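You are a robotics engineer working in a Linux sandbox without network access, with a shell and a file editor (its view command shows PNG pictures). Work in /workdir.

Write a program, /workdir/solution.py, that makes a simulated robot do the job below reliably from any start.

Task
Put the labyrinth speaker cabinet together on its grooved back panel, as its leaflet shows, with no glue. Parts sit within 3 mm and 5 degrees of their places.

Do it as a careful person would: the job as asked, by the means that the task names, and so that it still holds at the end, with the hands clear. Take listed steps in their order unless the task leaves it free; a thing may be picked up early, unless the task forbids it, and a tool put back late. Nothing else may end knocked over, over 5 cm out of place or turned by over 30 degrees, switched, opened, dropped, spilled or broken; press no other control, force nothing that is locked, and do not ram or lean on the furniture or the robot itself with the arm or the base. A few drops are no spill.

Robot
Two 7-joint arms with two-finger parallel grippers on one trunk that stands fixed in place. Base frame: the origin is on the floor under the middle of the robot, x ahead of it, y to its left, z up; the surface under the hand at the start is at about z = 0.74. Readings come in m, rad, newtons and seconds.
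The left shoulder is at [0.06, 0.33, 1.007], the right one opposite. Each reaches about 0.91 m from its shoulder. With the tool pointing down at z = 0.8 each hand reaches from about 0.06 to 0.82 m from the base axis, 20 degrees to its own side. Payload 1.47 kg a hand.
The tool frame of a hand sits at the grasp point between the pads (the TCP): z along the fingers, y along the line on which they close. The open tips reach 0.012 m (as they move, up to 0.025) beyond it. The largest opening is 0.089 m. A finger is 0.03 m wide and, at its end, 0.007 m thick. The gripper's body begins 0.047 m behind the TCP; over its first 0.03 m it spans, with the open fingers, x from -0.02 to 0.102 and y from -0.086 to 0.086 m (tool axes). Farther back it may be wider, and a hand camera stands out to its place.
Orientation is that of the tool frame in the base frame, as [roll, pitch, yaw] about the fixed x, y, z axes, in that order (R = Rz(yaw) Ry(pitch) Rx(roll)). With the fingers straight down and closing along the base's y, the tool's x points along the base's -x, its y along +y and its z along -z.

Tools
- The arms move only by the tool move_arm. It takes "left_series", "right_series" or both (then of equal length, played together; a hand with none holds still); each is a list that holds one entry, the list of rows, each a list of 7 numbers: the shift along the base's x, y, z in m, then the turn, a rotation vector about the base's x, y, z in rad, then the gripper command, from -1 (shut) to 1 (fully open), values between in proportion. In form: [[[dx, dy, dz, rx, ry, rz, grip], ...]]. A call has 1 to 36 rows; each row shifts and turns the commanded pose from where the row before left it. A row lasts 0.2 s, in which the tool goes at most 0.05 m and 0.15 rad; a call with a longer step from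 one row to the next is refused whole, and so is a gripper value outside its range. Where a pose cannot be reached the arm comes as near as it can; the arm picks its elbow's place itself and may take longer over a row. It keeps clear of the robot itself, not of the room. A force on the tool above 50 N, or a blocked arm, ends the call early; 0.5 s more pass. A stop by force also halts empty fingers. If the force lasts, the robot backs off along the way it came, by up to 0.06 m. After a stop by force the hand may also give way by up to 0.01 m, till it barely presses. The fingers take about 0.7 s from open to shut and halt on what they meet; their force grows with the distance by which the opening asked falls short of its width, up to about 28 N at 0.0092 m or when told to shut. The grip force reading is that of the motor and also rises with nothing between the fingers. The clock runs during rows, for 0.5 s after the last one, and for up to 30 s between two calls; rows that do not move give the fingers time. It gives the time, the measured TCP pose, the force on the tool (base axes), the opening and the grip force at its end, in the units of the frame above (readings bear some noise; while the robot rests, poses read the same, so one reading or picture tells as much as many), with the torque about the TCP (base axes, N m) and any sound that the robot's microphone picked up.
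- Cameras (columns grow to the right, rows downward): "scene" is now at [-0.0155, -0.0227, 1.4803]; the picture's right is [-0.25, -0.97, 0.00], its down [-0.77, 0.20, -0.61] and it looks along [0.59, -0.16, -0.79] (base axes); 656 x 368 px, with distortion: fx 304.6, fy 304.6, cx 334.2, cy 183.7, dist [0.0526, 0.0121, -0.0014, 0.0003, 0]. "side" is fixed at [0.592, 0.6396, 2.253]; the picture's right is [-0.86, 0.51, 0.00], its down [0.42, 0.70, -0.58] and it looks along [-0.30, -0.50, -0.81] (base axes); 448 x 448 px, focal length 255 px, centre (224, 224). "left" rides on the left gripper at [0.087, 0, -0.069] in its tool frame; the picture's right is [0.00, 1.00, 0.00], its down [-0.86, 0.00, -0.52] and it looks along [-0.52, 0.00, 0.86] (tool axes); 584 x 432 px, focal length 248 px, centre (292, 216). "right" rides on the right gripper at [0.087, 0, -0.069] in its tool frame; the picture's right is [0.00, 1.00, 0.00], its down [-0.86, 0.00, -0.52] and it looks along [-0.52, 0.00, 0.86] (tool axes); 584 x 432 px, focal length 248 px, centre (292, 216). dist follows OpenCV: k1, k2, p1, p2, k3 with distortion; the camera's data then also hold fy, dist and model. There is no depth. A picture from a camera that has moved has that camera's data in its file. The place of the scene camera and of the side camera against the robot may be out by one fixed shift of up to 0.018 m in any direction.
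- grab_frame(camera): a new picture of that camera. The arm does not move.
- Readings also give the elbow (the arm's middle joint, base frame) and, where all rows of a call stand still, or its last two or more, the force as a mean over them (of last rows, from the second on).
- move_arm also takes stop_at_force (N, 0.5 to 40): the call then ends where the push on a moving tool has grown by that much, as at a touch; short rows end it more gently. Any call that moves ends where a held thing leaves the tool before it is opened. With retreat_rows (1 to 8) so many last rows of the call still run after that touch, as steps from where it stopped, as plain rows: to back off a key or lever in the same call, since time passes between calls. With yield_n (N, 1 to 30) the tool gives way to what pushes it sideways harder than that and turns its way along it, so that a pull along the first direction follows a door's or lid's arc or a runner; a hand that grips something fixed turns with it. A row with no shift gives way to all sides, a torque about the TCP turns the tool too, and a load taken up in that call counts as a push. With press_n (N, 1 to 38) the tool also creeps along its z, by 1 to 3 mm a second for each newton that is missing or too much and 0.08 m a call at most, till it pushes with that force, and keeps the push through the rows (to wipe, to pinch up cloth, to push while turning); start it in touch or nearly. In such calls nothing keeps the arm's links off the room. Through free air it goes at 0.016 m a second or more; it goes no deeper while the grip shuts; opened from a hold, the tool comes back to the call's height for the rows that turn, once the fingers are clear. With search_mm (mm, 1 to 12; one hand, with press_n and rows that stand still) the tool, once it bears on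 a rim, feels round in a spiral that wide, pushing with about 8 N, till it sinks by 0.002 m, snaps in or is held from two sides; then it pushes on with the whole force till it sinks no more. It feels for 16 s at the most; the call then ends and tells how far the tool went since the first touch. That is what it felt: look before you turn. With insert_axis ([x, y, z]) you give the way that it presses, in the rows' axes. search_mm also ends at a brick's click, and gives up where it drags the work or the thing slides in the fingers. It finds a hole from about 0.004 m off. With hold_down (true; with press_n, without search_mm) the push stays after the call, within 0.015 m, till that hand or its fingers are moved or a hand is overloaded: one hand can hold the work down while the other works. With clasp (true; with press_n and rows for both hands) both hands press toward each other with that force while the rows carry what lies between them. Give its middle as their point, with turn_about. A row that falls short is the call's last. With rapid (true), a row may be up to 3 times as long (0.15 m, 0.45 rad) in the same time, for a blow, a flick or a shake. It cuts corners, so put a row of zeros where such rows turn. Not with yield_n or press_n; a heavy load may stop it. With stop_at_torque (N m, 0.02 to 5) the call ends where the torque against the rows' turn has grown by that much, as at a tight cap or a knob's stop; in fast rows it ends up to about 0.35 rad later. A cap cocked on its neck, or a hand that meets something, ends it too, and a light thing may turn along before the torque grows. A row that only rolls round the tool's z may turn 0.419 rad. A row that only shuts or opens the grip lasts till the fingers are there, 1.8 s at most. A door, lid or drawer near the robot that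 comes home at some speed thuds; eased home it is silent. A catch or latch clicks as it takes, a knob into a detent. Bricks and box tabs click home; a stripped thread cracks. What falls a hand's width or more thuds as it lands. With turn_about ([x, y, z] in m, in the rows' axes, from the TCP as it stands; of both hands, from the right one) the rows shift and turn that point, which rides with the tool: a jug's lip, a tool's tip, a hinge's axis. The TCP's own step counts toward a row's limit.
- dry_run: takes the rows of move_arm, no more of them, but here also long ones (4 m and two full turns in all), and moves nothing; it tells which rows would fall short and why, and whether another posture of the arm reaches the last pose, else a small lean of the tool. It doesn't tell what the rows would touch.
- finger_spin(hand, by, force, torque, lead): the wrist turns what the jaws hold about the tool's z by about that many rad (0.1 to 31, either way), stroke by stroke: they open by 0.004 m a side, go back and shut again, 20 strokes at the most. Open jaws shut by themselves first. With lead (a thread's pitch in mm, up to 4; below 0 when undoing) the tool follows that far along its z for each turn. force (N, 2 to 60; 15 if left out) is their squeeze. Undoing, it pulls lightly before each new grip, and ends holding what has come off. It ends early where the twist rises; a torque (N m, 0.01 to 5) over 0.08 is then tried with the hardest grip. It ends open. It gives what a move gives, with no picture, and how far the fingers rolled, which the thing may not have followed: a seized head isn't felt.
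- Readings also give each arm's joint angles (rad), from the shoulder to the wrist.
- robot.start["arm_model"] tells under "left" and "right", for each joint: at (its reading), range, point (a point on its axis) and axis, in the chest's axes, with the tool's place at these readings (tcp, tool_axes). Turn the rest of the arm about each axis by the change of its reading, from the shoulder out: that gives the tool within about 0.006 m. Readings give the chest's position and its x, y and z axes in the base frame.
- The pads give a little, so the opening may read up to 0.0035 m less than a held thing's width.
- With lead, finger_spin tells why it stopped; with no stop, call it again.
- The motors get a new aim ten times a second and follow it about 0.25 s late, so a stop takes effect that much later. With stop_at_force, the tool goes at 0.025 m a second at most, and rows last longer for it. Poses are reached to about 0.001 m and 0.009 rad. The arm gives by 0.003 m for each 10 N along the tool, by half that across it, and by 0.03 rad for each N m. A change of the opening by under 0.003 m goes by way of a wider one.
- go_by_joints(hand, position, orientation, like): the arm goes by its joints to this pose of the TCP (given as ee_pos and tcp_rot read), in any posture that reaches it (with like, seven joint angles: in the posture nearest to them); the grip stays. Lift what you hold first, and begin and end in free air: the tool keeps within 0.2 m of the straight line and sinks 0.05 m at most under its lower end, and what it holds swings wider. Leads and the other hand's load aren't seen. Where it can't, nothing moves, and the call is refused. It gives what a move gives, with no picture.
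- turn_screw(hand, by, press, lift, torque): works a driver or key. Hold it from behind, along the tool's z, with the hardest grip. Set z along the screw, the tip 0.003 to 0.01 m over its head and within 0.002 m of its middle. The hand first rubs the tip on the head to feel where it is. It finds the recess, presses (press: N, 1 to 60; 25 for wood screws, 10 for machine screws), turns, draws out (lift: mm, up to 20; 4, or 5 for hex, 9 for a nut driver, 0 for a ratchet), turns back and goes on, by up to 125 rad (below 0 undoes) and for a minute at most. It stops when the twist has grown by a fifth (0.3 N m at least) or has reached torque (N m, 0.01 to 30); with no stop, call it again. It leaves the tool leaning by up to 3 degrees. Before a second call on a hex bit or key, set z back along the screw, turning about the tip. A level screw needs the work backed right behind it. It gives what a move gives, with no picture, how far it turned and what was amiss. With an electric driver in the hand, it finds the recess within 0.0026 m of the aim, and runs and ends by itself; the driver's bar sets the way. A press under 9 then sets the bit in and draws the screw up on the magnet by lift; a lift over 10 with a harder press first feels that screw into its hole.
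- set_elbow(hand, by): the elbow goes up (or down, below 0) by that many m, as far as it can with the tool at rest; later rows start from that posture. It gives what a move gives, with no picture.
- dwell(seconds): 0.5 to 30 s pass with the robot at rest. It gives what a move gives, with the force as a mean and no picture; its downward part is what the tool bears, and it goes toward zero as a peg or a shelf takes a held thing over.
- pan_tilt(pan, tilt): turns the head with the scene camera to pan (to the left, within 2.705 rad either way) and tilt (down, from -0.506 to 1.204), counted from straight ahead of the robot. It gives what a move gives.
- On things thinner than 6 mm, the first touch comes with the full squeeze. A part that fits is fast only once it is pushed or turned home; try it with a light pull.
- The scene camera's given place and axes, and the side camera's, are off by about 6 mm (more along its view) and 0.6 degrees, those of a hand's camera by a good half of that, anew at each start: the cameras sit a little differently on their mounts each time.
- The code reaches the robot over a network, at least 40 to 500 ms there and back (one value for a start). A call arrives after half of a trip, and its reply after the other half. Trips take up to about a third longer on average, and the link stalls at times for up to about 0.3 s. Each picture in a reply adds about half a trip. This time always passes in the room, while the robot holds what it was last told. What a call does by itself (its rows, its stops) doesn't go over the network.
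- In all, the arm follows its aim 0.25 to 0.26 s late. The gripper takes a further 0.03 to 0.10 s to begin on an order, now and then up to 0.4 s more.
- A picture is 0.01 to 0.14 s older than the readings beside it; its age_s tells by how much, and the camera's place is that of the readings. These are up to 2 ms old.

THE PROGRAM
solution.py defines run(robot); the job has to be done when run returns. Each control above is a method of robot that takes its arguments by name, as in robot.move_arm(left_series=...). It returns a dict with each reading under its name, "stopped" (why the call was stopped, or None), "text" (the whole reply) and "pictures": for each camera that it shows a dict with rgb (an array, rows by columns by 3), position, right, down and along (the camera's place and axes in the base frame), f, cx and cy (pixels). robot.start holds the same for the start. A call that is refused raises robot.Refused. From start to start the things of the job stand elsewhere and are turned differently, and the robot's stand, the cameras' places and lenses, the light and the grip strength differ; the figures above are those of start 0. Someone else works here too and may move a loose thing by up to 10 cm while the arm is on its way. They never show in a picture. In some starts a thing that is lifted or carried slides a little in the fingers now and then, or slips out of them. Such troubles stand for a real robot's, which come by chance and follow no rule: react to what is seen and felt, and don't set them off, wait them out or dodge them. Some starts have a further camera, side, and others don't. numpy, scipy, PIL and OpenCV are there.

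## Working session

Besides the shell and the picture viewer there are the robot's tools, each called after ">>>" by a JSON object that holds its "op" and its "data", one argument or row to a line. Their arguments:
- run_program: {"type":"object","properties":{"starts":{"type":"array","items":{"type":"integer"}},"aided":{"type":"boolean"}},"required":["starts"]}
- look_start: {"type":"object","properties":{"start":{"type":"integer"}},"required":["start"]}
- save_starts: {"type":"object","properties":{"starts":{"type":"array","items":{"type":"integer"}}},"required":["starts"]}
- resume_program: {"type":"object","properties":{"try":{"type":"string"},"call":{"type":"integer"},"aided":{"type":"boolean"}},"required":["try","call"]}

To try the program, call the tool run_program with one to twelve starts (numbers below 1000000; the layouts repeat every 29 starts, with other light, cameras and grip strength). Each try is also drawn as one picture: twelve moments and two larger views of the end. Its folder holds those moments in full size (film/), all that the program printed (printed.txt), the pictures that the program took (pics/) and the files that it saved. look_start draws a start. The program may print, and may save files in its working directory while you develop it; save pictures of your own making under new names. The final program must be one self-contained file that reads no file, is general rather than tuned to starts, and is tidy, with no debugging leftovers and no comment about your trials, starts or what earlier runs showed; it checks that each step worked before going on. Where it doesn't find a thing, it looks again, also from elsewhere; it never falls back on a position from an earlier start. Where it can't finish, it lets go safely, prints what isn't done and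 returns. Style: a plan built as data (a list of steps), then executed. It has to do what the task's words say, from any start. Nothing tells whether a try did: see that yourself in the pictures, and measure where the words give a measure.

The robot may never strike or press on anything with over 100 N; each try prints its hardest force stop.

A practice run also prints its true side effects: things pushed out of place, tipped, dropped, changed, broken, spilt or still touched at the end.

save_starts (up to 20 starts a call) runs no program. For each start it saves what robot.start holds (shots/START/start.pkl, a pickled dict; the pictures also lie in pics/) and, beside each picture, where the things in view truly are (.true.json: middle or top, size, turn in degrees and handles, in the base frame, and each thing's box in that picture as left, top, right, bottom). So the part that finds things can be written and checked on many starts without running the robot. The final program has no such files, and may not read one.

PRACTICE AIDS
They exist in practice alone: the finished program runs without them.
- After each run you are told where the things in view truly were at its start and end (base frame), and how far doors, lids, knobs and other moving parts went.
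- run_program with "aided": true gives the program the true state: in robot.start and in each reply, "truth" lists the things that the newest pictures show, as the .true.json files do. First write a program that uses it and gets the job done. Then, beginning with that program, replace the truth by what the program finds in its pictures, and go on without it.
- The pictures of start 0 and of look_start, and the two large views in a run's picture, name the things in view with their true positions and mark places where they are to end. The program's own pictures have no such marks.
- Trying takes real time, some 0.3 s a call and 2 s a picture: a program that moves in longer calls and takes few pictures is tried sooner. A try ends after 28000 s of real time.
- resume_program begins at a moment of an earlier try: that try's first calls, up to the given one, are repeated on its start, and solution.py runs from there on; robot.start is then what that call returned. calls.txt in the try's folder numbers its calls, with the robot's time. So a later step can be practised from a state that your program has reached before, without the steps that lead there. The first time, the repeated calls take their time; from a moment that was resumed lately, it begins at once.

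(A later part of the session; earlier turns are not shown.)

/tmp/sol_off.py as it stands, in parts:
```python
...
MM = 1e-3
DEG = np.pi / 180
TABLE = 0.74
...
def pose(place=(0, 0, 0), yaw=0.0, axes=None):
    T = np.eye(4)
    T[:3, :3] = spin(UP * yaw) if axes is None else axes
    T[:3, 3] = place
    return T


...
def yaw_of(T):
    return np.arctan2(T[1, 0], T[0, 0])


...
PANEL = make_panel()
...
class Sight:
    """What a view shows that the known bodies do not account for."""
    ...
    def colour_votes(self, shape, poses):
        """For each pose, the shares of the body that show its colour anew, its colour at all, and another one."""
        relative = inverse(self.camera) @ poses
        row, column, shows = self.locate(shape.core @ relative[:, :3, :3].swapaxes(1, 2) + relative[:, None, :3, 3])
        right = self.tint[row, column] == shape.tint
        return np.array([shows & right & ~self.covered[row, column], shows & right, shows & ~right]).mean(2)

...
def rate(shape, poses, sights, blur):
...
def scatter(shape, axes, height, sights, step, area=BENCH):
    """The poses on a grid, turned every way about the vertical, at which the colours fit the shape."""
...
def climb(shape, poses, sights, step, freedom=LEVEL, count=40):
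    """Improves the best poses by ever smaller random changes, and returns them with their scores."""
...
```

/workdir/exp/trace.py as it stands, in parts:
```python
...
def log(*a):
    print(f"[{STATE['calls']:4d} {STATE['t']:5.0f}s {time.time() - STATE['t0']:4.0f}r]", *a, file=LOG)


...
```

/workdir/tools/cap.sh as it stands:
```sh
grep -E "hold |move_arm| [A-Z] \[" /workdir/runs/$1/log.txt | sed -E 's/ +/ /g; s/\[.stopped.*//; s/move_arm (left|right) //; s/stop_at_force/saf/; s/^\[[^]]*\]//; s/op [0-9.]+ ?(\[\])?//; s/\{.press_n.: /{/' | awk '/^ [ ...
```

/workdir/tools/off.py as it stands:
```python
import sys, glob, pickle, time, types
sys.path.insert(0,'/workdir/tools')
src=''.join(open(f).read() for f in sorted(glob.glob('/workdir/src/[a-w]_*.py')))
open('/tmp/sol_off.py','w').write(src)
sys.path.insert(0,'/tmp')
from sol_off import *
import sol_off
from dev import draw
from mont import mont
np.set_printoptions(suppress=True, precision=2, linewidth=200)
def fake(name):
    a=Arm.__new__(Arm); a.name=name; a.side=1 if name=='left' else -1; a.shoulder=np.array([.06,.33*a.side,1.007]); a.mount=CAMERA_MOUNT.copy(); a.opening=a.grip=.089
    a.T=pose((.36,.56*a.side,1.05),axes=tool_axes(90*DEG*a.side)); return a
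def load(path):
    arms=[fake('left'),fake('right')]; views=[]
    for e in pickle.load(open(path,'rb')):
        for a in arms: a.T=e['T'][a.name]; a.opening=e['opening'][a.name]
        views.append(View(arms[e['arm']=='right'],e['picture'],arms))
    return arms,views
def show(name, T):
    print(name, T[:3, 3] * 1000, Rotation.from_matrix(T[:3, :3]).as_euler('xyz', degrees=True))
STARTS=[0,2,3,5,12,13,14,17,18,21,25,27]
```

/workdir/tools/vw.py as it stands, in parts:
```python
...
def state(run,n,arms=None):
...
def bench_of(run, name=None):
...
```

```bash
cd /workdir; for s in 37 38 40; do echo == $s; sed -E 's/ +/ /g' runs/025_start$s/log.txt | sed '/STEP/,$d' | cut -c1-190 | head -22; done
```

```text
== 37
[ 21 30s 35r] fit back panel v[1, 2, 3, 4, 5, 6] r4 sup 0.23/2237 moved [-0.2 3.5 -0. ] [-0. -0. 0.6] -> [ 599.5 -286.5 747.5] [ 0. -0. -100.3]
[ 21 30s 35r] fit back panel v[1, 2, 3, 4, 5, 6] r8 sup 0.33/2212 moved [ 5.7 -2.4 -0. ] [-0. 0. -0.2] -> [ 605.3 -288.9 747.5] [ -0. -0. -100.5]
[ 40 66s 60r] go_by_joints left {} [527. -78.4 979.9] [179.9 -9.8 161.3] F [ 0.9 0.3 -0.2] op 88.9 [] [ 0.3 0.9 0.8 0.9 -0.5 1.7 -2.5]
[ 54 82s 73r] fit back panel v[7, 8, 9, 10, 11, 12, 13, 14, 15, 16] r12 sup 0.21/6977 moved [-1.1 2.7 -0. ] [-0. 0. 0.9] -> [ 604.1 -286.2 747.5] [ -0. -0. -99.6]
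[ 82 124s 103r] go_by_joints right {} [ 391. -178.2 1115.3] [180. -19.8 90.2] F [ 0.5 -0.1 0.3] op 88.7 [] [ 0.2 -0.5 -0. 2.1 0.3 1.4 -1.4]
[ 90 133s 119r] fit back panel v[20, 21, 22, 23, 24, 25] r4 sup 0.27/2415 moved [ 0.4 3.9 -0. ] [ 0. 0. -0.8] -> [ 603.2 -284.1 747.5] [ -0. 0. -100.4]
[ 90 133s 120r] fit back panel v[20, 21, 22, 23, 24, 25] r8 sup 0.32/2537 moved [12.5 -1.3 -0. ] [0. 0. 0.1] -> [ 615.7 -285.4 747.5] [ -0. 0. -100.3]
[ 101 156s 133r] go_by_joints right {} [ 622.5 -287.1 980. ] [180. 15.1 -15.5] F [ 0.2 -0.6 -0.3] op 88.7 [] [-0. 0.6 0.1 1.2 0. 1.6 0.3]
[ 110 171s 143r] go_by_joints left {} [532.6 -72.5 979.7] [-179.9 -10. 162.1] F [-1.1 0.1 0.1] op 88.9 [] [ 0.3 0.9 0.8 0.9 -0.5 1.7 -2.5]
[ 124 187s 155r] fit back panel v[26, 27, 28, 29, 30, 31, 32, 33, 34, 35] r12 sup 0.20/7210 moved [-1.3 5.9 0. ] [-0. -0. 0.] -> [ 614.4 -279.5 747.5] [ -0. 0. -100.3]
[ 126 194s 159r] END
== 38
[ 2 4s 3r] go_by_joints right {} [ 499.9 -600.1 1029.8] [-179.9 0.1 30. ] F [-0.8 1.1 0.8] op 88.9 [] [-1. 0.1 0.4 1.7 -0.1 1.3 -1. ]
[ 11 16s 11r] go_by_joints left {} [ 668.4 427.6 1055.6] [179.9 -19.8 -90. ] F [ 0.9 0. -1. ] op 88.7 [] [-0.5 0.7 0.4 0.9 0.1 1.7 -1.7]
[ 24 31s 36r] fit back panel v[1, 2, 3, 4, 5, 6] r4 sup 0.24/2097 moved [-0.4 -0.6 -0. ] [-0. 0. -0.] -> [ 522.9 -430.3 747.5] [-0. 0. 70.9]
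[ 24 31s 36r] fit back panel v[1, 2, 3, 4, 5, 6] r8 sup 0.29/2099 moved [-1.8 -2.6 -0. ] [ 0. 0. -0.3] -> [ 521.1 -432.9 747.5] [ 0. 0. 70.6]
[ 56 80s 71r] fit back panel v[7, 8, 9, 10, 11, 12, 13, 14, 15, 16] r12 sup 0.20/6374 moved [1.7 2.1 0. ] [-0. 0. 0.7] -> [ 522.8 -430.8 747.5] [ 0. 0. 71.3]
[ 76 105s 98r] fit back panel v[17, 18, 19, 20, 21, 22] r4 sup 0.64/2197 moved [ 0.5 0.5 -0. ] [ 0. -0. 0.] -> [ 541.4 -127.8 747.5] [ 0. 0. -100.3]
[ 76 105s 98r] fit back panel v[17, 18, 19, 20, 21, 22] r8 sup 1.00/2226 moved [ 0.6 0.8 -0. ] [ 0. 0. -0.1] -> [ 542. -126.9 747.5] [ -0. 0. -100.4]
[ 95 139s 123r] go_by_joints left {} [576. -14. 980.2] [179.9 -9.8 166.4] F [-0.6 -0.2 -0.3] op 88.7 [] [ 0.2 0.9 0.8 0.9 -0.5 1.7 -2.6]
[ 109 154s 134r] fit back panel v[23, 24, 25, 26, 27, 28, 29, 30, 31, 32] r12 sup 1.00/8142 moved [-1.3 -0.7 -0. ] [0. 0. 0.] -> [ 540.7 -127.7 747.5] [ -0. 0. -100.4]
[ 109 154s 134r] mount left [ 2.1 0.7 -4.7] [0.3 0.1 0.1]
[ 109 154s 134r] mount right [-0. 1.8 -2.5] [ 0.2 -0.1 -0.1]
[ 109 154s 140r] fit baffle v[17, 18, 19, 20, 21, 22] r4 sup 1.00/796 moved [ 0.2 -0. -0. ] [-0. 0. -0.] -> [ 523.6 -423.9 774. ] [ -0. -0. -109.]
[ 109 154s 156r] fit rack v[17, 18, 19, 20, 21, 22] r4 sup 0.93/3176 moved [ 0.1 0.3 -0. ] [0. 0. 0.1] -> [636.2 187.6 750. ] [ -0. 0. -94.7]
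[ 109 154s 160r] fit dowel block v[17, 18, 19, 20, 21, 22] r4 sup 0.94/617 moved [ 0.3 -0.4 -0. ] [ 0. -0. -0.1] -> [ 695. -352.2 750. ] [-0. -0. 88.9]
[ 109 154s 162r] fit damper v[17, 18, 19, 20, 21, 22] r4 sup 0.87/222 moved [-0.2 -0.2 -0. ] [ 0. -0. -0.1] -> [719.7 -23.7 763. ] [-0. -0. 66.9]
[ 109 154s 163r] fit damper v[17, 18, 19, 20, 21, 22] r4 sup 0.87/169 moved [-0.2 0.6 -0. ] [-0. -0. 1.4] -> [ 693. -144.7 763. ] [ 0. -0. -78.9]
== 40
[ 2 5s 3r] go_by_joints right {} [ 499.9 -600.6 1029.9] [180. -0.1 30.1] F [-0.2 -0.2 0.6] op 88.9 [] [-0.9 0.1 0.4 1.7 -0.1 1.3 -1. ]
[ 5 10s 6r] go_by_joints left {} [ 469.9 67.4 1085. ] [179.9 -19.7 -89.9] F [ 0.5 0.6 -0.1] op 88.8 [] [ 0.5 -0.1 -0. 1.9 0.3 1.2 -1.2]
[ 28 48s 43r] go_by_joints left {} [ 421. 138.2 1045.5] [180. -19.9 -90. ] F [-0.5 0.2 -0.2] op 88.8 [] [ 0.4 -0.3 -0. 2.2 0.3 1.2 -1.4]
[ 47 72s 70r] fit back panel v[7, 8, 9, 10, 11, 12] r4 sup 0.50/2455 moved [ 0.1 -0.7 0. ] [-0. -0. 0.1] -> [490.8 -33.9 747.5] [-0. 0. 34.6]
[ 47 72s 70r] fit back panel v[7, 8, 9, 10, 11, 12] r8 sup 1.00/2445 moved [-0.2 1.2 -0. ] [ 0. 0. -0.2] -> [490.6 -32.7 747.5] [-0. 0. 34.4]
[ 66 109s 96r] go_by_joints left {} [537.9 69.4 980.5] [179.8 -9.9 170. ] F [ 0.9 -0.4 -0.5] op 88.8 [] [ 0.1 0.4 0.4 1.5 -0.1 1.5 -2.7]
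[ 80 126s 112r] fit back panel v[13, 14, 15, 16, 17, 18, 19, 20, 21, 22] r12 sup 1.00/7936 moved [-0.7 -1.5 0. ] [0. 0. 0.] -> [489.8 -34.2 747.5] [ 0. -0. 34.4]
[ 80 126s 112r] mount left [1.2 0.5 1.9] [ 0. -0.2 -0.1]
[ 80 126s 112r] mount right [-0.3 3.6 -2.6] [ 0.1 -0. -0.1]
[ 80 126s 118r] fit baffle v[7, 8, 9, 10, 11, 12] r4 sup 0.98/892 moved [-0.2 -0.3 0. ] [-0. 0. 0.] -> [ 483.7 -382.9 774. ] [ -0. -0. -61.3]
[ 80 126s 134r] fit rack v[7, 8, 9, 10, 11, 12] r4 sup 0.96/2908 moved [-0.1 0.3 -0. ] [-0. -0. 0.1] -> [579.4 216. 750. ] [ 0. -0. -73.7]
[ 80 126s 138r] fit dowel block v[7, 8, 9, 10, 11, 12] r4 sup 0.90/884 moved [ 0.1 -0.1 -0. ] [-0. -0. -0.2] -> [ 735.6 -156.1 750. ] [ -0. 0. 109.1]
[ 80 126s 140r] fit damper v[7, 8, 9, 10, 11, 12] r4 sup 0.88/197 moved [ 0.1 -0.2 -0. ] [ 0. -0. -1.2] -> [690.8 -2. 763. ] [ 0. 0. -103.4]
[ 80 126s 142r] fit damper v[7, 8, 9, 10, 11, 12] r4 sup 0.97/166 moved [-0.2 -0.1 -0. ] [ 0. -0. 1.] -> [763.5 23.4 763. ] [ 0. -0. -19.3]
```

```bash
cd /workdir && for s in 38 39 40; do echo == $s; grep -E "STEP|DROPPED|RECOVER|LOSE|FALLEN|DIG|ASIDE|GIVEUP|sighted|hand over|set down|Error" runs/025_start$s/log.txt | sed -E 's/ +/ /g; s/ [0-9]+r\]/]/' | awk '/STEP/{s=$0;next}{if(s){print s;s=""};print}' | cut -c1-235 | head -34; done
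```

```text
== 38
[ 217 341s] STEP second damper
[ 220 348s] RECOVER Trouble the damper is not where it was
[ 231 364s] LOSE damper [719.7 -23.7 763. ] [ 0. 0. -113.1]
[ 240 376s] FALLEN damper v[53, 54, 55] from [719.7 -23.7 763. ] [ 0. 0. -113.1] -> [ 687.8 -111.6 763. ] [ 0. 0. 59.3] 9s ('flat', 0.9) TRUE [ 688. -112. 763.] yaw -120.0 tilt 0
[ 318 501s] STEP first long wall
[ 330 515s] DROPPED long wall [508.3 -41.3 874.3] [ -6.2 6.9 123.9] in panel [-75.4 -48.2 126.8]
[ 330 522s] RECOVER Astray the long wall has left the fingers
[ 330 522s] LOSE long wall [508.3 -41.3 874.3] [ -6.2 6.9 123.9]
[ 341 541s] FALLEN long wall v[69, 70, 71] from [508.3 -41.3 874.3] [ -6.2 6.9 123.9] -> [506.6 -44.1 760.4] [-90.1 0. 169.8] 3s ('free', 0.99) TRUE [507. -44. 761.] yaw 170.0 tilt 90
[ 341 541s] STEP first long wall
[ 341 541s] RECOVER Blocked the long wall is hemmed in
[ 341 541s] DIG [('short wall', [561.0, -19.0, 779.0]), ('divider', [530.0, -84.0, 779.0])]
[ 341 541s] ASIDE short wall
[ 359 583s] ASIDE divider
[ 375 611s] ASIDE long wall
[ 383 636s] move hand over [462.6 344.5 903.7] [ 45. -0.1 -28.6] value 15.1
[ 458 766s] STEP first long wall
[ 469 782s] RECOVER Trouble the long wall is upside down
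[ 480 802s] STEP first long wall
[ 480 802s] move hand over [450. 119.9 868.5] [-180. -45.8 -90. ] value 30.4
[ 497 842s] move hand over [435.6 116.4 869.3] [ -0. 45. 118.6] value 14.5
[ 571 966s] STEP first dowel
[ 584 984s] DROPPED dowel [ 658.5 -390.3 844.7] [ 0.3 0.7 95.9] in panel [241.4 162.9 97.2]
[ 584 988s] RECOVER Astray the dowel has left the fingers
[ 584 988s] LOSE dowel [ 658.5 -390.3 844.7] [ 0.3 0.7 95.9]
[ 593 1000s] FALLEN dowel v[105, 106, 107] from [ 658.5 -390.3 844.7] [ 0.3 0.7 95.9] -> [-54. 0. 14.] [0. 0. 0.] 0s ('flat', -0.38) TRUE [ 695. -370. 764.] yaw -91.0 tilt 0
[ 593 1000s] STEP first dowel
[ 603 1019s] RECOVER Trouble the dowel does not come between the fingers
[ 614 1036s] STEP first dowel
[ 626 1054s] RECOVER Trouble the dowel does not come between the fingers
[ 637 1069s] STEP first dowel
[ 646 1085s] RECOVER Trouble the dowel does not come between the fingers
[ 657 1101s] STEP first dowel
[ 666 1117s] RECOVER Trouble the dowel does not come between the fingers
== 39
[ 55 92s] STEP first divider
[ 70 145s] DROPPED divider [405.7 -60. 860.2] [ 12.2 -0.3 110.6] in panel [-32.5 -19.5 112.7]
[ 74 154s] RECOVER Trouble the divider is not where it was
[ 85 175s] LOSE divider [400.1 -61. 779. ] [ -0. -0. 110.6]
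[ 94 188s] FALLEN divider v[23, 24, 25] from [400.1 -61. 779. ] [ -0. -0. 110.6] -> [447.8 -48.6 760.7] [-89. -0.6 110.1] 8s ('free', 0.87) TRUE [448. -49. 759.] yaw 110.0 tilt 90
[ 94 188s] STEP first divider
[ 105 226s] move hand over [393. 123.6 904. ] [ 45. 0. -28.7] value 14.9
[ 112 247s] RECOVER Astray the divider has moved in the fingers
[ 121 267s] LOSE divider [388.4 119.8 770. ] [0. 0. 0.]
[ 133 292s] FALLEN divider v[29, 30, 31] from [388.4 119.8 770. ] [0. 0. 0.] -> [518.3 119.5 770. ] [ 0. -0. -2.7] 5s ('flat', 0.96) TRUE [518. 119. 770.] yaw -3.0 tilt 0
[ 133 292s] LOSE divider [429.7 235.9 778. ] [ 0. 0. -86.1]
[ 142 310s] FALLEN divider v[32, 33, 34] from [429.7 235.9 778. ] [ 0. 0. -86.1] -> [433.1 242.9 777.7] [ 0.3 0. -87.9] 5s ('free', 0.9) TRUE [433. 243. 778.] yaw -88.0 tilt 0
[ 142 310s] LOSE rack [509.5 241.3 750. ] [ 0. 0. -86.1]
[ 191 411s] STEP second divider
[ 209 437s] DROPPED divider [439. -3.7 790.3] [-11.9 -0.3 -69.3] in panel [17.4 21.6 42.8]
[ 213 445s] RECOVER Trouble the divider is not where it was
[ 224 466s] LOSE divider [434.2 -8.5 779. ] [ 0. 0. -69.3]
[ 233 479s] FALLEN divider v[51, 52, 53] from [434.2 -8.5 779. ] [ 0. 0. -69.3] -> [436.3 -4.4 779.5] [-172.1 0.9 110.7] 20s ('free', 0.78) TRUE [436. -5. 779.] yaw -69.0 tilt 8
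[ 283 592s] STEP first damper
[ 286 596s] RECOVER Trouble the damper is not where it was
[ 297 615s] LOSE damper [689.9 79.9 763. ] [ -0. 0. 115.8]
[ 306 630s] FALLEN damper v[66, 67, 68] from [689.9 79.9 763. ] [ -0. 0. 115.8] -> [629.6 21.3 763. ] [ -0. -0. -70.5] 13s ('flat', 0.87) TRUE [629. 21. 763.] yaw -71.0 tilt 0
[ 330 678s] STEP second damper
[ 343 697s] DROPPED damper [ 531.5 -116.8 852.9] [0. 0.2 4.8] in panel [ 62.5 -116.3 105.4]
[ 343 704s] RECOVER Astray the damper has left the fingers
[ 343 704s] LOSE damper [ 531.5 -116.8 852.9] [0. 0.2 4.8]
[ 352 718s] FALLEN damper v[74, 75, 76] from [ 531.5 -116.8 852.9] [0. 0.2 4.8] -> [ 569. -169.7 801.4] [-0.9 1. -3.1] 10s ('free', 0.93) TRUE [ 569. -169. 803.] yaw -3.0 tilt 0
[ 352 718s] STEP second damper
[ 376 767s] RECOVER Trouble the damper is not where it was
[ 473 943s] STEP second long wall
[ 490 972s] DROPPED long wall [403.5 44.7 789.4] [-12. 0.7 20.3] in panel [-1.2 80.5 41.9]
[ 494 981s] RECOVER Trouble the long wall is not where it was
[ 503 995s] LOSE long wall [409. 34.5 779. ] [ 0. -0. 20.6]
[ 512 1009s] FALLEN long wall v[103, 104, 105] from [409. 34.5 779. ] [ 0. -0. 20.6] -> [393. 72.7 746. ] [-90. -0. 20.6] 3s ('flat', 1.0) TRUE [393. 72. 746.] yaw -159.0 tilt 90
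== 40
[ 80 126s] STEP first divider
[ 91 170s] DROPPED divider [471.1 1.7 860.8] [ 8.8 0.6 119. ] in panel [ 4.8 40.2 113.3]
[ 91 174s] RECOVER Astray the divider has left the fingers
[ 91 174s] LOSE divider [471.1 1.7 860.8] [ 8.8 0.6 119. ]
[ 100 188s] FALLEN divider v[24, 25, 26] from [471.1 1.7 860.8] [ 8.8 0.6 119. ] -> [412.2 30.2 755.6] [-93. 12.7 112.3] 6s ('free', 0.94) TRUE [412. 30. 756.] yaw -68.0 tilt 93
[ 100 188s] STEP first divider
[ 108 215s] move hand over [ 598.9 -175.7 903.6] [ -45. 0. -180.] value 14.9
[ 194 359s] STEP first damper
[ 211 384s] DROPPED damper [483.8 -38.6 844.9] [ 0.2 -0. 34.1] in panel [-13.5 0.3 97.4]
[ 215 392s] RECOVER Trouble the damper is not where it was
[ 224 407s] LOSE divider [494.2 -9.1 779. ] [ 0. -0. -55.8]
[ 224 407s] LOSE damper [484.2 -38.5 778. ] [ 0. -0. 34.2]
[ 233 419s] FALLEN divider v[47, 48, 49] from [494.2 -9.1 779. ] [ 0. -0. -55.8] -> [495.5 -8.1 778.8] [ -3.7 0.7 -55.8] 6s ('free', 0.89) TRUE [496. -8. 779.] yaw -56.0 tilt 3
[ 233 419s] FALLEN damper v[47, 48, 49] from [484.2 -38.5 778. ] [ 0. -0. 34.2] -> False 25s False TRUE [481. -41. 819.] yaw -146.0 tilt 31
[ 242 461s] FALLEN damper v[50, 51, 52] from [484.2 -38.5 778. ] [ 0. -0. 34.2] -> False 23s False TRUE [481. -41. 819.] yaw -146.0 tilt 31
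[ 266 519s] FALLEN damper v[53, 54, 55, 56, 57, 58] from [484.2 -38.5 778. ] [ 0. -0. 34.2] -> False 282s False TRUE [481. -41. 819.] yaw -146.0 tilt 31
[ 289 578s] FALLEN damper v[59, 60, 61, 62, 63, 64] from [484.2 -38.5 778. ] [ 0. -0. 34.2] -> False 274s False TRUE [481. -41. 819.] yaw -146.0 tilt 31
[ 313 639s] FALLEN damper v[65, 66, 67, 68, 69, 70] from [484.2 -38.5 778. ] [ 0. -0. 34.2] -> False 254s False TRUE [481. -41. 819.] yaw -146.0 tilt 31
[ 322 683s] FALLEN damper v[71, 72, 73] from [484.2 -38.5 778. ] [ 0. -0. 34.2] -> False 22s False TRUE [481. -41. 819.] yaw -146.0 tilt 31
[ 334 726s] FALLEN damper v[74, 75, 76] from [484.2 -38.5 778. ] [ 0. -0. 34.2] -> [480.3 -40.6 817.4] [-89. -26.4 33.5] 7s ('free', 0.98) TRUE [481. -41. 819.] yaw -146.0 tilt 31
[ 334 726s] STEP second divider
[ 334 726s] ASIDE damper
[ 399 838s] STEP second damper
[ 408 856s] move set down [360. 90. 763.] [0. 0. 0.] value 7.6
[ 464 947s] STEP second short wall
[ 478 969s] RECOVER Trouble the short wall is not where it was
[ 487 983s] LOSE short wall [584.9 29.6 779. ] [ 0. 0. -55.8]
[ 496 995s] FALLEN short wall v[102, 103, 104] from [584.9 29.6 779. ] [ 0. 0. -55.8] -> [611.3 95.1 746. ] [-90. -0. 113.8] 3s ('flat', 0.97) TRUE [611. 95. 746.] yaw -66.0 tilt 90
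[ 496 995s] STEP second short wall
[ 496 995s] RECOVER Blocked the short wall is hemmed in
[ 496 995s] DIG [('long wall', [656.0, 238.0, 778.0])]
[ 496 995s] ASIDE long wall
[ 512 1030s] ASIDE short wall
[ 520 1055s] move hand over [393. 93.3 903.7] [ 45. -0. -28.6] value 14.9
```

```bash
cd /workdir && cat > tools/ev.sh <<'E'
#!/bin/bash
# ev.sh run from to [width] : events between two call numbers
grep -E "STEP|DROPPED|RECOVER|LOSE|FALLEN|DIG|ASIDE|DRAG|GIVEUP|sighted|hand over|set down|Error|REFUSED" /workdir/runs/$1/log.txt | sed -E 's/ +/ /g; s/ [0-9]+s [0-9]+r\]/]/; s/\[ /[/g; s/-0\. /0 /g; s/-0\.\]/0]/g; s/from \[[^]]*\] \[[^]]*\] //; s/RECOVER //' | awk -v a=${2:-0} -v b=${3:-99999} '{n=substr($1,2)+0} n<a||n>b{next} /STEP/{s=$0;next} /LOSE/&&last~/Astray/{next} {if(s&&substr(s,index(s,"STEP"))!=p){print s;p=substr(s,index(s,"STEP"))};s="";print;last=$0}' | cut -c1-${4:-190}
E
chmod +x tools/ev.sh; tools/ev.sh 025_start38 690 | head -40; echo; tools/ev.sh 025_start40 540 | head -44
```

```text
[725] STEP third dowel
[737] DROPPED dowel [633.8 -282.4 858.6] [-7.6 0.1 167.2] in panel [139.3 118.9 111.1]
[737] Astray the dowel has left the fingers
[746] FALLEN dowel v[129, 130, 131] -> [617.4 -173.4 758. ] [73.1 -90. 0. ] 7s False TRUE [640. -288. 755.] yaw -23.0 tilt 0
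[749] sighted 132 [618.4 -177.6 758. ] [-109.5 -90. 0. ] [8.1] TRUE [640. -288. 755.] yaw -23.0 tilt 0
[755] Trouble the dowel does not come between the fingers
[755] LOSE dowel [618.4 -177.6 758. ] [-109.5 -90. 0. ]
[766] FALLEN dowel v[133, 134, 135] -> [600.3 -240.8 758. ] [72.3 -90. 0. ] 2s False TRUE [640. -288. 755.] yaw -23.0 tilt 0
[769] Astray the dowel is not where it was
[780] FALLEN dowel v[137, 138, 139] -> [599.3 -249.2 771.7] [-173.2 2.8 172. ] 7s False TRUE [640. -288. 755.] yaw -23.0 tilt 0
[780] Blocked the dowel is hemmed in
[780] DIG [('long wall', [611.0, -136.0, 779.0])]
[780] ASIDE long wall
[797] ASIDE dowel
[800] sighted 142 [598.6 -251.3 766.4] [14.7 4.9 167.3] [9.5] TRUE [640. -288. 755.] yaw -23.0 tilt 0
[803] sighted 143 [598.1 -251.1 765.5] [7.7 1.9 169.1] [8.6] TRUE [640. -288. 755.] yaw -23.0 tilt 0
[812] Trouble the dowel does not come between the fingers
[812] LOSE dowel [598.1 -251.1 765.5] [7.7 1.9 169.1]
[823] FALLEN dowel v[144, 145, 146] -> [603.8 -216.6 758. ] [88.4 -90. 0. ] 2s False TRUE [640. -288. 755.] yaw -23.0 tilt 0
[823] STEP second long wall
[823] ASIDE dowel
[826] sighted 147 [599.7 -237. 758. ] [-107.7 -90. 0. ] [10.1] TRUE [640. -288. 755.] yaw -23.0 tilt 0
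[829] sighted 148 [601.2 -229.8 758. ] [-108.9 -90. 0. ] [10.3] TRUE [640. -288. 755.] yaw -23.0 tilt 0
[832] sighted 149 [601.7 -229.4 758. ] [-109.3 -90. 0. ] [9.7] TRUE [640. -288. 755.] yaw -23.0 tilt 0
[840] Trouble the dowel does not come between the fingers
[840] LOSE dowel [601.7 -229.4 758. ] [-109.3 -90. 0. ]
[851] FALLEN dowel v[150, 151, 152] -> [616.2 -153. 758. ] [71.4 -90. 0. ] 1s False TRUE [640. -288. 755.] yaw -23.0 tilt 0
[851] ASIDE dowel
[854] sighted 153 [610. -177. 758.] [-108.7 -90. 0. ] [10.9] TRUE [640. -288. 755.] yaw -23.0 tilt 0
[858] sighted 154 [609.3 -188.1 758. ] [70.6 -90. 0. ] [10.4] TRUE [640. -288. 755.] yaw -23.0 tilt 0
[861] sighted 155 [609.3 -188.1 758. ] [87.8 -90. 0. ] [10.4] TRUE [640. -288. 755.] yaw -23.0 tilt 0
[864] sighted 156 [607. -201.7 758. ] [70.6 -90. 0. ] [10.3] TRUE [640. -288. 755.] yaw -23.0 tilt 0
[867] sighted 157 [608.8 -189.7 758. ] [87.8 -90. 0. ] [10.3] TRUE [640. -288. 755.] yaw -23.0 tilt 0
[870] sighted 158 [606.1 -206.7 758. ] [87.7 -90. 0. ] [10.] TRUE [640. -288. 755.] yaw -23.0 tilt 0
[873] sighted 159 [601.9 -226.5 758. ] [-109.4 -90. 0. ] [9.7] TRUE [640. -288. 755.] yaw -23.0 tilt 0
[876] sighted 160 [605.6 -208.1 758. ] [-92.3 -90. 0. ] [10.4] TRUE [640. -288. 755.] yaw -23.0 tilt 0
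[876] Trouble the dowel does not come into the right grasp
[876] LOSE dowel [605.6 -208.1 758. ] [-92.3 -90. 0. ]
[887] FALLEN dowel v[161, 162, 163] -> [630.9 -76.8 758. ] [71. -90. 0.] 1s False TRUE [640. -288. 755.] yaw -23.0 tilt 0
[887] ASIDE dowel

[571] STEP first long wall
[582] Astray the long wall has left the fingers
[591] FALLEN long wall v[116, 117, 118] -> [449.6 329.7 770. ] [0. 0 0.1] 2s ('flat', 0.98) TRUE [450. 330. 770.] yaw 0.0 tilt 0
[620] STEP second long wall
[631] DROPPED long wall [449.6 35.8 861.9] [-11.9 0.9 34.2] in panel [-0.1 81.3 114.4]
[635] STEP first dowel
[651] DROPPED dowel [645.5 -114.3 845.5] [1. 4.4 45.2] in panel [76.8 -153.4 98. ]
[651] Astray the dowel has left the fingers
[660] FALLEN dowel v[126, 127, 128] -> [626.7 -38.8 758. ] [41.2 -90. 0. ] 1s False TRUE [729. -109. 763.] yaw -110.0 tilt 90
[663] Astray the dowel is not where it was
[672] FALLEN dowel v[130, 131, 132] -> [729.8 -90.1 763. ] [104.7 -90. 0. ] 5s False TRUE [729. -109. 763.] yaw -110.0 tilt 90
[675] sighted 133 [729.5 -108.5 763. ] [161.3 -90. 0. ] [6.7] TRUE [729. -109. 763.] yaw -110.0 tilt 90
[678] sighted 134 [727.6 -108.8 763. ] [-20.1 -90. 0. ] [6.4] TRUE [729. -109. 763.] yaw -110.0 tilt 90
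[683] move hand over [390. 94.7 909.3] [0. -45. -90.] value 15.4
[757] STEP third dowel
[769] DROPPED dowel [741.7 -172.7 858.2] [0.2 0.1 49.1] in panel [123.9 -255.4 110.7]
[769] Astray the dowel has left the fingers
[778] FALLEN dowel v[143, 144, 145] -> [726. -89.5 761.9] [73.5 -18.2 -16.1] 3s False TRUE [738. -169. 775.] yaw -73.0 tilt 0
[783] sighted 146 [726.1 -90. 763. ] [111. -35.6 146.9] [2.9] TRUE [738. -169. 775.] yaw -73.0 tilt 0
[787] Trouble the dowel does not come between the fingers
[787] LOSE dowel [726.1 -90. 763. ] [111. -35.6 146.9]
[800] FALLEN dowel v[147, 148, 149] -> [770.1 -214. 766.1] [-60.8 0.7 57.2] 3s False TRUE [754. -207. 764.] yaw -71.0 tilt 0
[800] Blocked the dowel is hemmed in
[800] DIG [('dowel', [754.0, -207.0, 764.0])]
[800] ASIDE dowel
[800] Blocked the dowel is hemmed in
[800] DIG [('dowel', [770.0, -214.0, 766.0])]
[800] ASIDE dowel
[800] Blocked the dowel is hemmed in
[800] DIG [('dowel', [754.0, -207.0, 764.0])]
[800] ASIDE dowel
[800] GIVEUP third dowel the dowel is hemmed in
[802] STEP fourth dowel
[802] Blocked the dowel is hemmed in
[802] Astray the dowel lies where the fingers cannot get at it
[811] FALLEN dowel v[150, 151, 152] -> [702.4 -98.1 761.7] [105. -19.1 -128.1] 3s False TRUE [738. -169. 775.] yaw -73.0 tilt 0
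[815] sighted 153 [702.9 -97.5 760.6] [133.6 -74.8 -161.7] [2.5] TRUE [738. -169. 775.] yaw -73.0 tilt 0
[822] Trouble the dowel does not come between the fingers
[822] LOSE dowel [702.9 -97.5 760.6] [133.6 -74.8 -161.7]
[833] FALLEN dowel v[154, 155, 156] -> [742.9 -228.7 763.5] [-114.2 48.4 136.1] 5s False TRUE [753. -216. 764.] yaw -84.0 tilt 0
[836] sighted 157 [743.1 -229.6 761.6] [145.4 -71.3 -77.8] [3.8] TRUE [753. -216. 764.] yaw -84.0 tilt 0
[845] Trouble the dowel does not come between the fingers
[845] LOSE dowel [743.1 -229.6 761.6] [145.4 -71.3 -77.8]
[856] FALLEN dowel v[158, 159, 160] -> [760.2 -222.7 770.4] [-11.4 31.1 138.6] 3s False TRUE [743. -210. 764.] yaw -87.0 tilt 0
```

```bash
cd /workdir && cat > exp/kit.py <<'E'
import sys; sys.path.insert(0,'/workdir/tools')
from vw import *
for run in sys.argv[1:]:
    arms=[fake('left'),fake('right')]; views=[state(run,n,arms)[0] for n in range(1,7)]
    for arm in arms:
        w=np.concatenate([v.warmth[:245].ravel() for v in views if v.arm is arm]); arm.cast=np.median(w[np.abs(w)<.3])
    sights=[Sight(v,[]) for v in views]; t=time.time()
    P=scatter(PANEL,np.eye(3),TABLE+.0075,sights,.008); poses,scores=climb(PANEL,P,sights,.008)
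    tr=bench_of(run).panel.T if run[-2:]!='37' else pose((.547,.017,.7475),122*DEG)
    print(run,len(P),[round(float(a.cast),2) for a in arms],'true',tr[:2,3].round(3),rate(PANEL,tr[None],sights,MM),[x.round(2) for x in sum(s.colour_votes(PANEL,tr[None]) for s in sights).T],round(time.time()-t))
    print('  ',[(T[:2,3].round(3).tolist(),round(yaw_of(T)/DEG),round(float(s),2)) for T,s in zip(poses[:4],scores)])
E
python3 exp/kit.py 025_start37 025_start38 025_start39 025_start40 021_start30 021_start31; python3 tools/vw.py 025_start37 1r 4r 025_start40 1r 4r
```

```text
025_start37 758 [0.04, 0.08] true [0.55 0.02] [0.96] [array([2.12, 2.12, 0.98])] 7
   [([0.6, -0.29], -101, 0.62), ([0.601, -0.286], 79, 0.6), ([0.6, -0.289], 79, 0.6), ([0.6, -0.285], -101, 0.59)]
025_start38 948 [0.05, -0.02] true [ 0.54 -0.12] [1.07] [array([2.08, 2.08, 0.92])] 5
   [([0.523, -0.43], 71, 0.45), ([0.525, -0.43], -110, 0.45), ([0.529, -0.414], 71, 0.39), ([0.528, -0.418], -108, 0.39)]
025_start39 1024 [0.06, 0.01] true [ 0.43 -0.03] [0.87] [array([2.44, 2.44, 0.65])] 6
   [([0.427, -0.033], 21, 1.85), ([0.426, -0.033], -159, 1.32), ([0.539, -0.252], 76, 0.47), ([0.539, -0.251], -104, 0.41)]
025_start40 884 [0.02, 0.04] true [ 0.49 -0.03] [0.44] [array([1.56, 1.56, 1.48])] 5
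   [([0.476, -0.369], 118, 0.33), ([0.476, -0.376], 120, 0.32), ([0.476, -0.368], -62, 0.32), ([0.478, -0.374], 118, 0.31)]
021_start30 2032 [-0.07, -0.09] true [ 0.48 -0.1 ] [2.33] [array([3.  , 3.  , 0.02])] 5
   [([0.477, -0.1], -132, 2.38), ([0.475, -0.099], -131, 1.93), ([0.477, -0.101], 47, 1.75), ([0.479, -0.102], -130, 1.63)]
021_start31 1184 [-0.06, 0.0] true [ 0.59 -0.08] [0.72] [array([2.48, 2.48, 0.65])] 5
   [([0.585, -0.087], -89, 1.4), ([0.585, -0.079], -90, 1.38), ([0.585, -0.079], 90, 1.03), ([0.585, -0.085], 90, 1.01)]
```

View /workdir/view/m0.png

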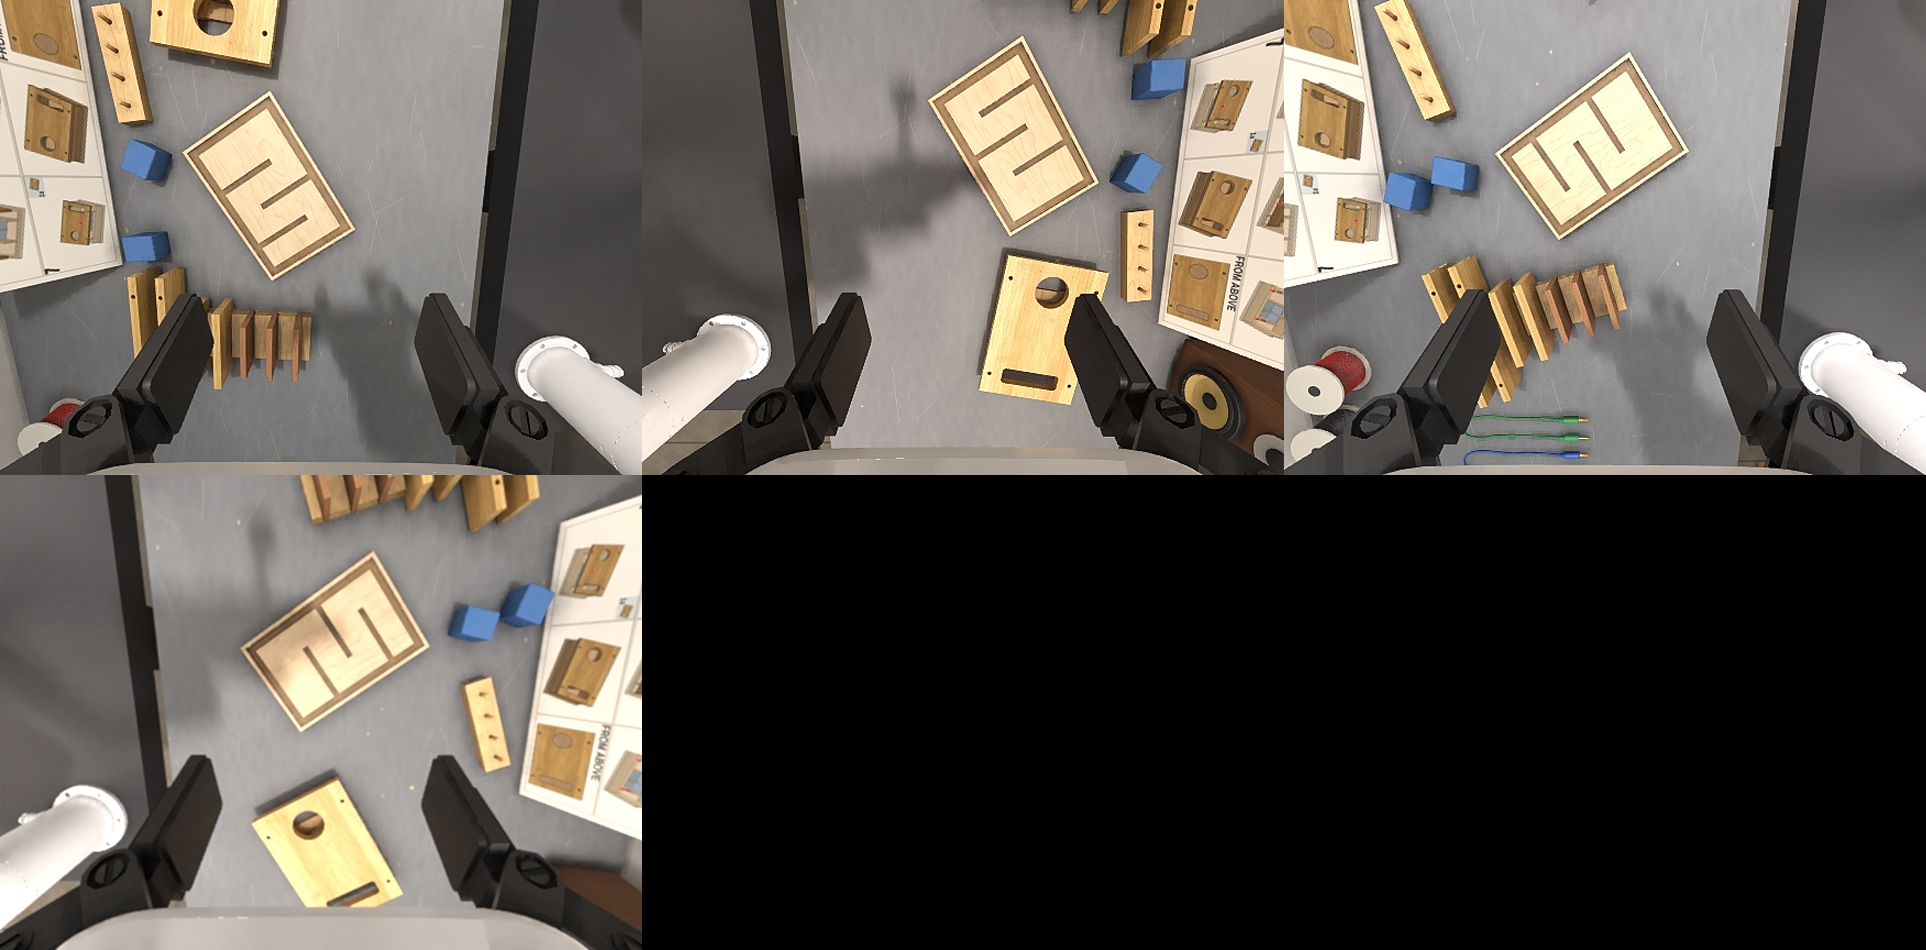

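>>> {"op": "save_starts", "data": {
  "starts": [100,101,102,103,104,105,106,107,108,109,110,111,112,113,114,115,116,117,118,119]
}}

```text
shots/100: start.pkl, pics/000_scene.true.json, pics/000_right.true.json, pics/000_left.true.json, pics/000_side.true.json
shots/101: start.pkl, pics/000_scene.true.json, pics/000_right.true.json, pics/000_left.true.json, pics/000_side.true.json
shots/102: start.pkl, pics/000_scene.true.json, pics/000_right.true.json, pics/000_left.true.json, pics/000_side.true.json
shots/103: start.pkl, pics/000_scene.true.json, pics/000_right.true.json, pics/000_left.true.json, pics/000_side.true.json
shots/104: start.pkl, pics/000_scene.true.json, pics/000_right.true.json, pics/000_left.true.json, pics/000_side.true.json
shots/105: start.pkl, pics/000_scene.true.json, pics/000_right.true.json, pics/000_left.true.json, pics/000_side.true.json
shots/106: start.pkl, pics/000_scene.true.json, pics/000_right.true.json, pics/000_left.true.json, pics/000_side.true.json
shots/107: start.pkl, pics/000_scene.true.json, pics/000_right.true.json, pics/000_left.true.json, pics/000_side.true.json
shots/108: start.pkl, pics/000_scene.true.json, pics/000_right.true.json, pics/000_left.true.json, pics/000_side.true.json
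shots/109: start.pkl, pics/000_scene.true.json, pics/000_right.true.json, pics/000_left.true.json, pics/000_side.true.json
shots/110: start.pkl, pics/000_scene.true.json, pics/000_right.true.json, pics/000_left.true.json, pics/000_side.true.json
shots/111: start.pkl, pics/000_scene.true.json, pics/000_right.true.json, pics/000_left.true.json, pics/000_side.true.json
shots/112: start.pkl, pics/000_scene.true.json, pics/000_right.true.json, pics/000_left.true.json, pics/000_side.true.json
shots/113: start.pkl, pics/000_scene.true.json, pics/000_right.true.json, pics/000_left.true.json, pics/000_side.true.json
shots/114: start.pkl, pics/000_scene.true.json, pics/000_right.true.json, pics/000_left.true.json, pics/000_side.true.json
shots/115: start.pkl, pics/000_scene.true.json, pics/000_right.true.json, pics/000_left.true.json, pics/000_side.true.json
shots/116: start.pkl, pics/000_scene.true.json, pics/000_right.true.json, pics/000_left.true.json, pics/000_side.true.json
shots/117: start.pkl, pics/000_scene.true.json, pics/000_right.true.json, pics/000_left.true.json, pics/000_side.true.json
shots/118: start.pkl, pics/000_scene.true.json, pics/000_right.true.json, pics/000_left.true.json, pics/000_side.true.json
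shots/119: start.pkl, pics/000_scene.true.json, pics/000_right.true.json, pics/000_left.true.json, pics/000_side.true.json
```

>>> {"op": "save_starts", "data": {
  "starts": [120,121,122,123,124,125,126,127,128,129,130,131,132,133,134,135,136,137,138,139]
}}

```text
shots/120: start.pkl, pics/000_scene.true.json, pics/000_right.true.json, pics/000_left.true.json, pics/000_side.true.json
shots/121: start.pkl, pics/000_scene.true.json, pics/000_right.true.json, pics/000_left.true.json, pics/000_side.true.json
shots/122: start.pkl, pics/000_scene.true.json, pics/000_right.true.json, pics/000_left.true.json, pics/000_side.true.json
shots/123: start.pkl, pics/000_scene.true.json, pics/000_right.true.json, pics/000_left.true.json, pics/000_side.true.json
shots/124: start.pkl, pics/000_scene.true.json, pics/000_right.true.json, pics/000_left.true.json, pics/000_side.true.json
shots/125: start.pkl, pics/000_scene.true.json, pics/000_right.true.json, pics/000_left.true.json, pics/000_side.true.json
shots/126: start.pkl, pics/000_scene.true.json, pics/000_right.true.json, pics/000_left.true.json, pics/000_side.true.json
shots/127: start.pkl, pics/000_scene.true.json, pics/000_right.true.json, pics/000_left.true.json, pics/000_side.true.json
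shots/128: start.pkl, pics/000_scene.true.json, pics/000_right.true.json, pics/000_left.true.json, pics/000_side.true.json
shots/129: start.pkl, pics/000_scene.true.json, pics/000_right.true.json, pics/000_left.true.json, pics/000_side.true.json
shots/130: start.pkl, pics/000_scene.true.json, pics/000_right.true.json, pics/000_left.true.json, pics/000_side.true.json
shots/131: start.pkl, pics/000_scene.true.json, pics/000_right.true.json, pics/000_left.true.json, pics/000_side.true.json
shots/132: start.pkl, pics/000_scene.true.json, pics/000_right.true.json, pics/000_left.true.json, pics/000_side.true.json
shots/133: start.pkl, pics/000_scene.true.json, pics/000_right.true.json, pics/000_left.true.json, pics/000_side.true.json
shots/134: start.pkl, pics/000_scene.true.json, pics/000_right.true.json, pics/000_left.true.json, pics/000_side.true.json
shots/135: start.pkl, pics/000_scene.true.json, pics/000_right.true.json, pics/000_left.true.json, pics/000_side.true.json
shots/136: start.pkl, pics/000_scene.true.json, pics/000_right.true.json, pics/000_left.true.json, pics/000_side.true.json
shots/137: start.pkl, pics/000_scene.true.json, pics/000_right.true.json, pics/000_left.true.json, pics/000_side.true.json
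shots/138: start.pkl, pics/000_scene.true.json, pics/000_right.true.json, pics/000_left.true.json, pics/000_side.true.json
shots/139: start.pkl, pics/000_scene.true.json, pics/000_right.true.json, pics/000_left.true.json, pics/000_side.true.json
```

```bash
cd /workdir && ls shots | wc -l; ls shots/100 shots/100/pics; head -c 700 shots/100/pics/*left*.true.json
```

```text
69
shots/100:
pics
start.pkl

shots/100/pics:
000_left.json
000_left.png
000_left.true.json
000_right.json
000_right.png
000_right.true.json
000_scene.json
000_scene.png
000_scene.true.json
000_side.json
000_side.png
000_side.true.json
{"time_s": 0.0, "things": [{"name": "grooved back panel", "centre": [0.499, -0.15, 0.747], "size": [0.24, 0.16, 0.015], "yaw": -53.0, "tilt": 0, "foot_top_z": [0.74, 0.755], "box": [0, 37, 123, 243]}, {"name": "long wall", "centre": [0.708, 0.165, 0.778], "size": [0.23, 0.012, 0.06], "yaw": -80.0, "tilt": 0, "foot_top_z": [0.748, 0.808], "box": [200, 278, 334, 313]}, {"name": "long wall", "centre": [0.669, 0.158, 0.778], "size": [0.23, 0.012, 0.06], "yaw": -80.0, "tilt": 0, "foot_top_z": [0.748, 0.808], "box": [189, 246, 331, 295]}, {"name": "short wall", "centre": [0.63, 0.151, 0.778], "size": [0.125, 0.012, 0.06], "yaw": -80.0, "tilt": 0, "foot_top_z": [0.748, 0.808], "box": [200, 230, 290
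```

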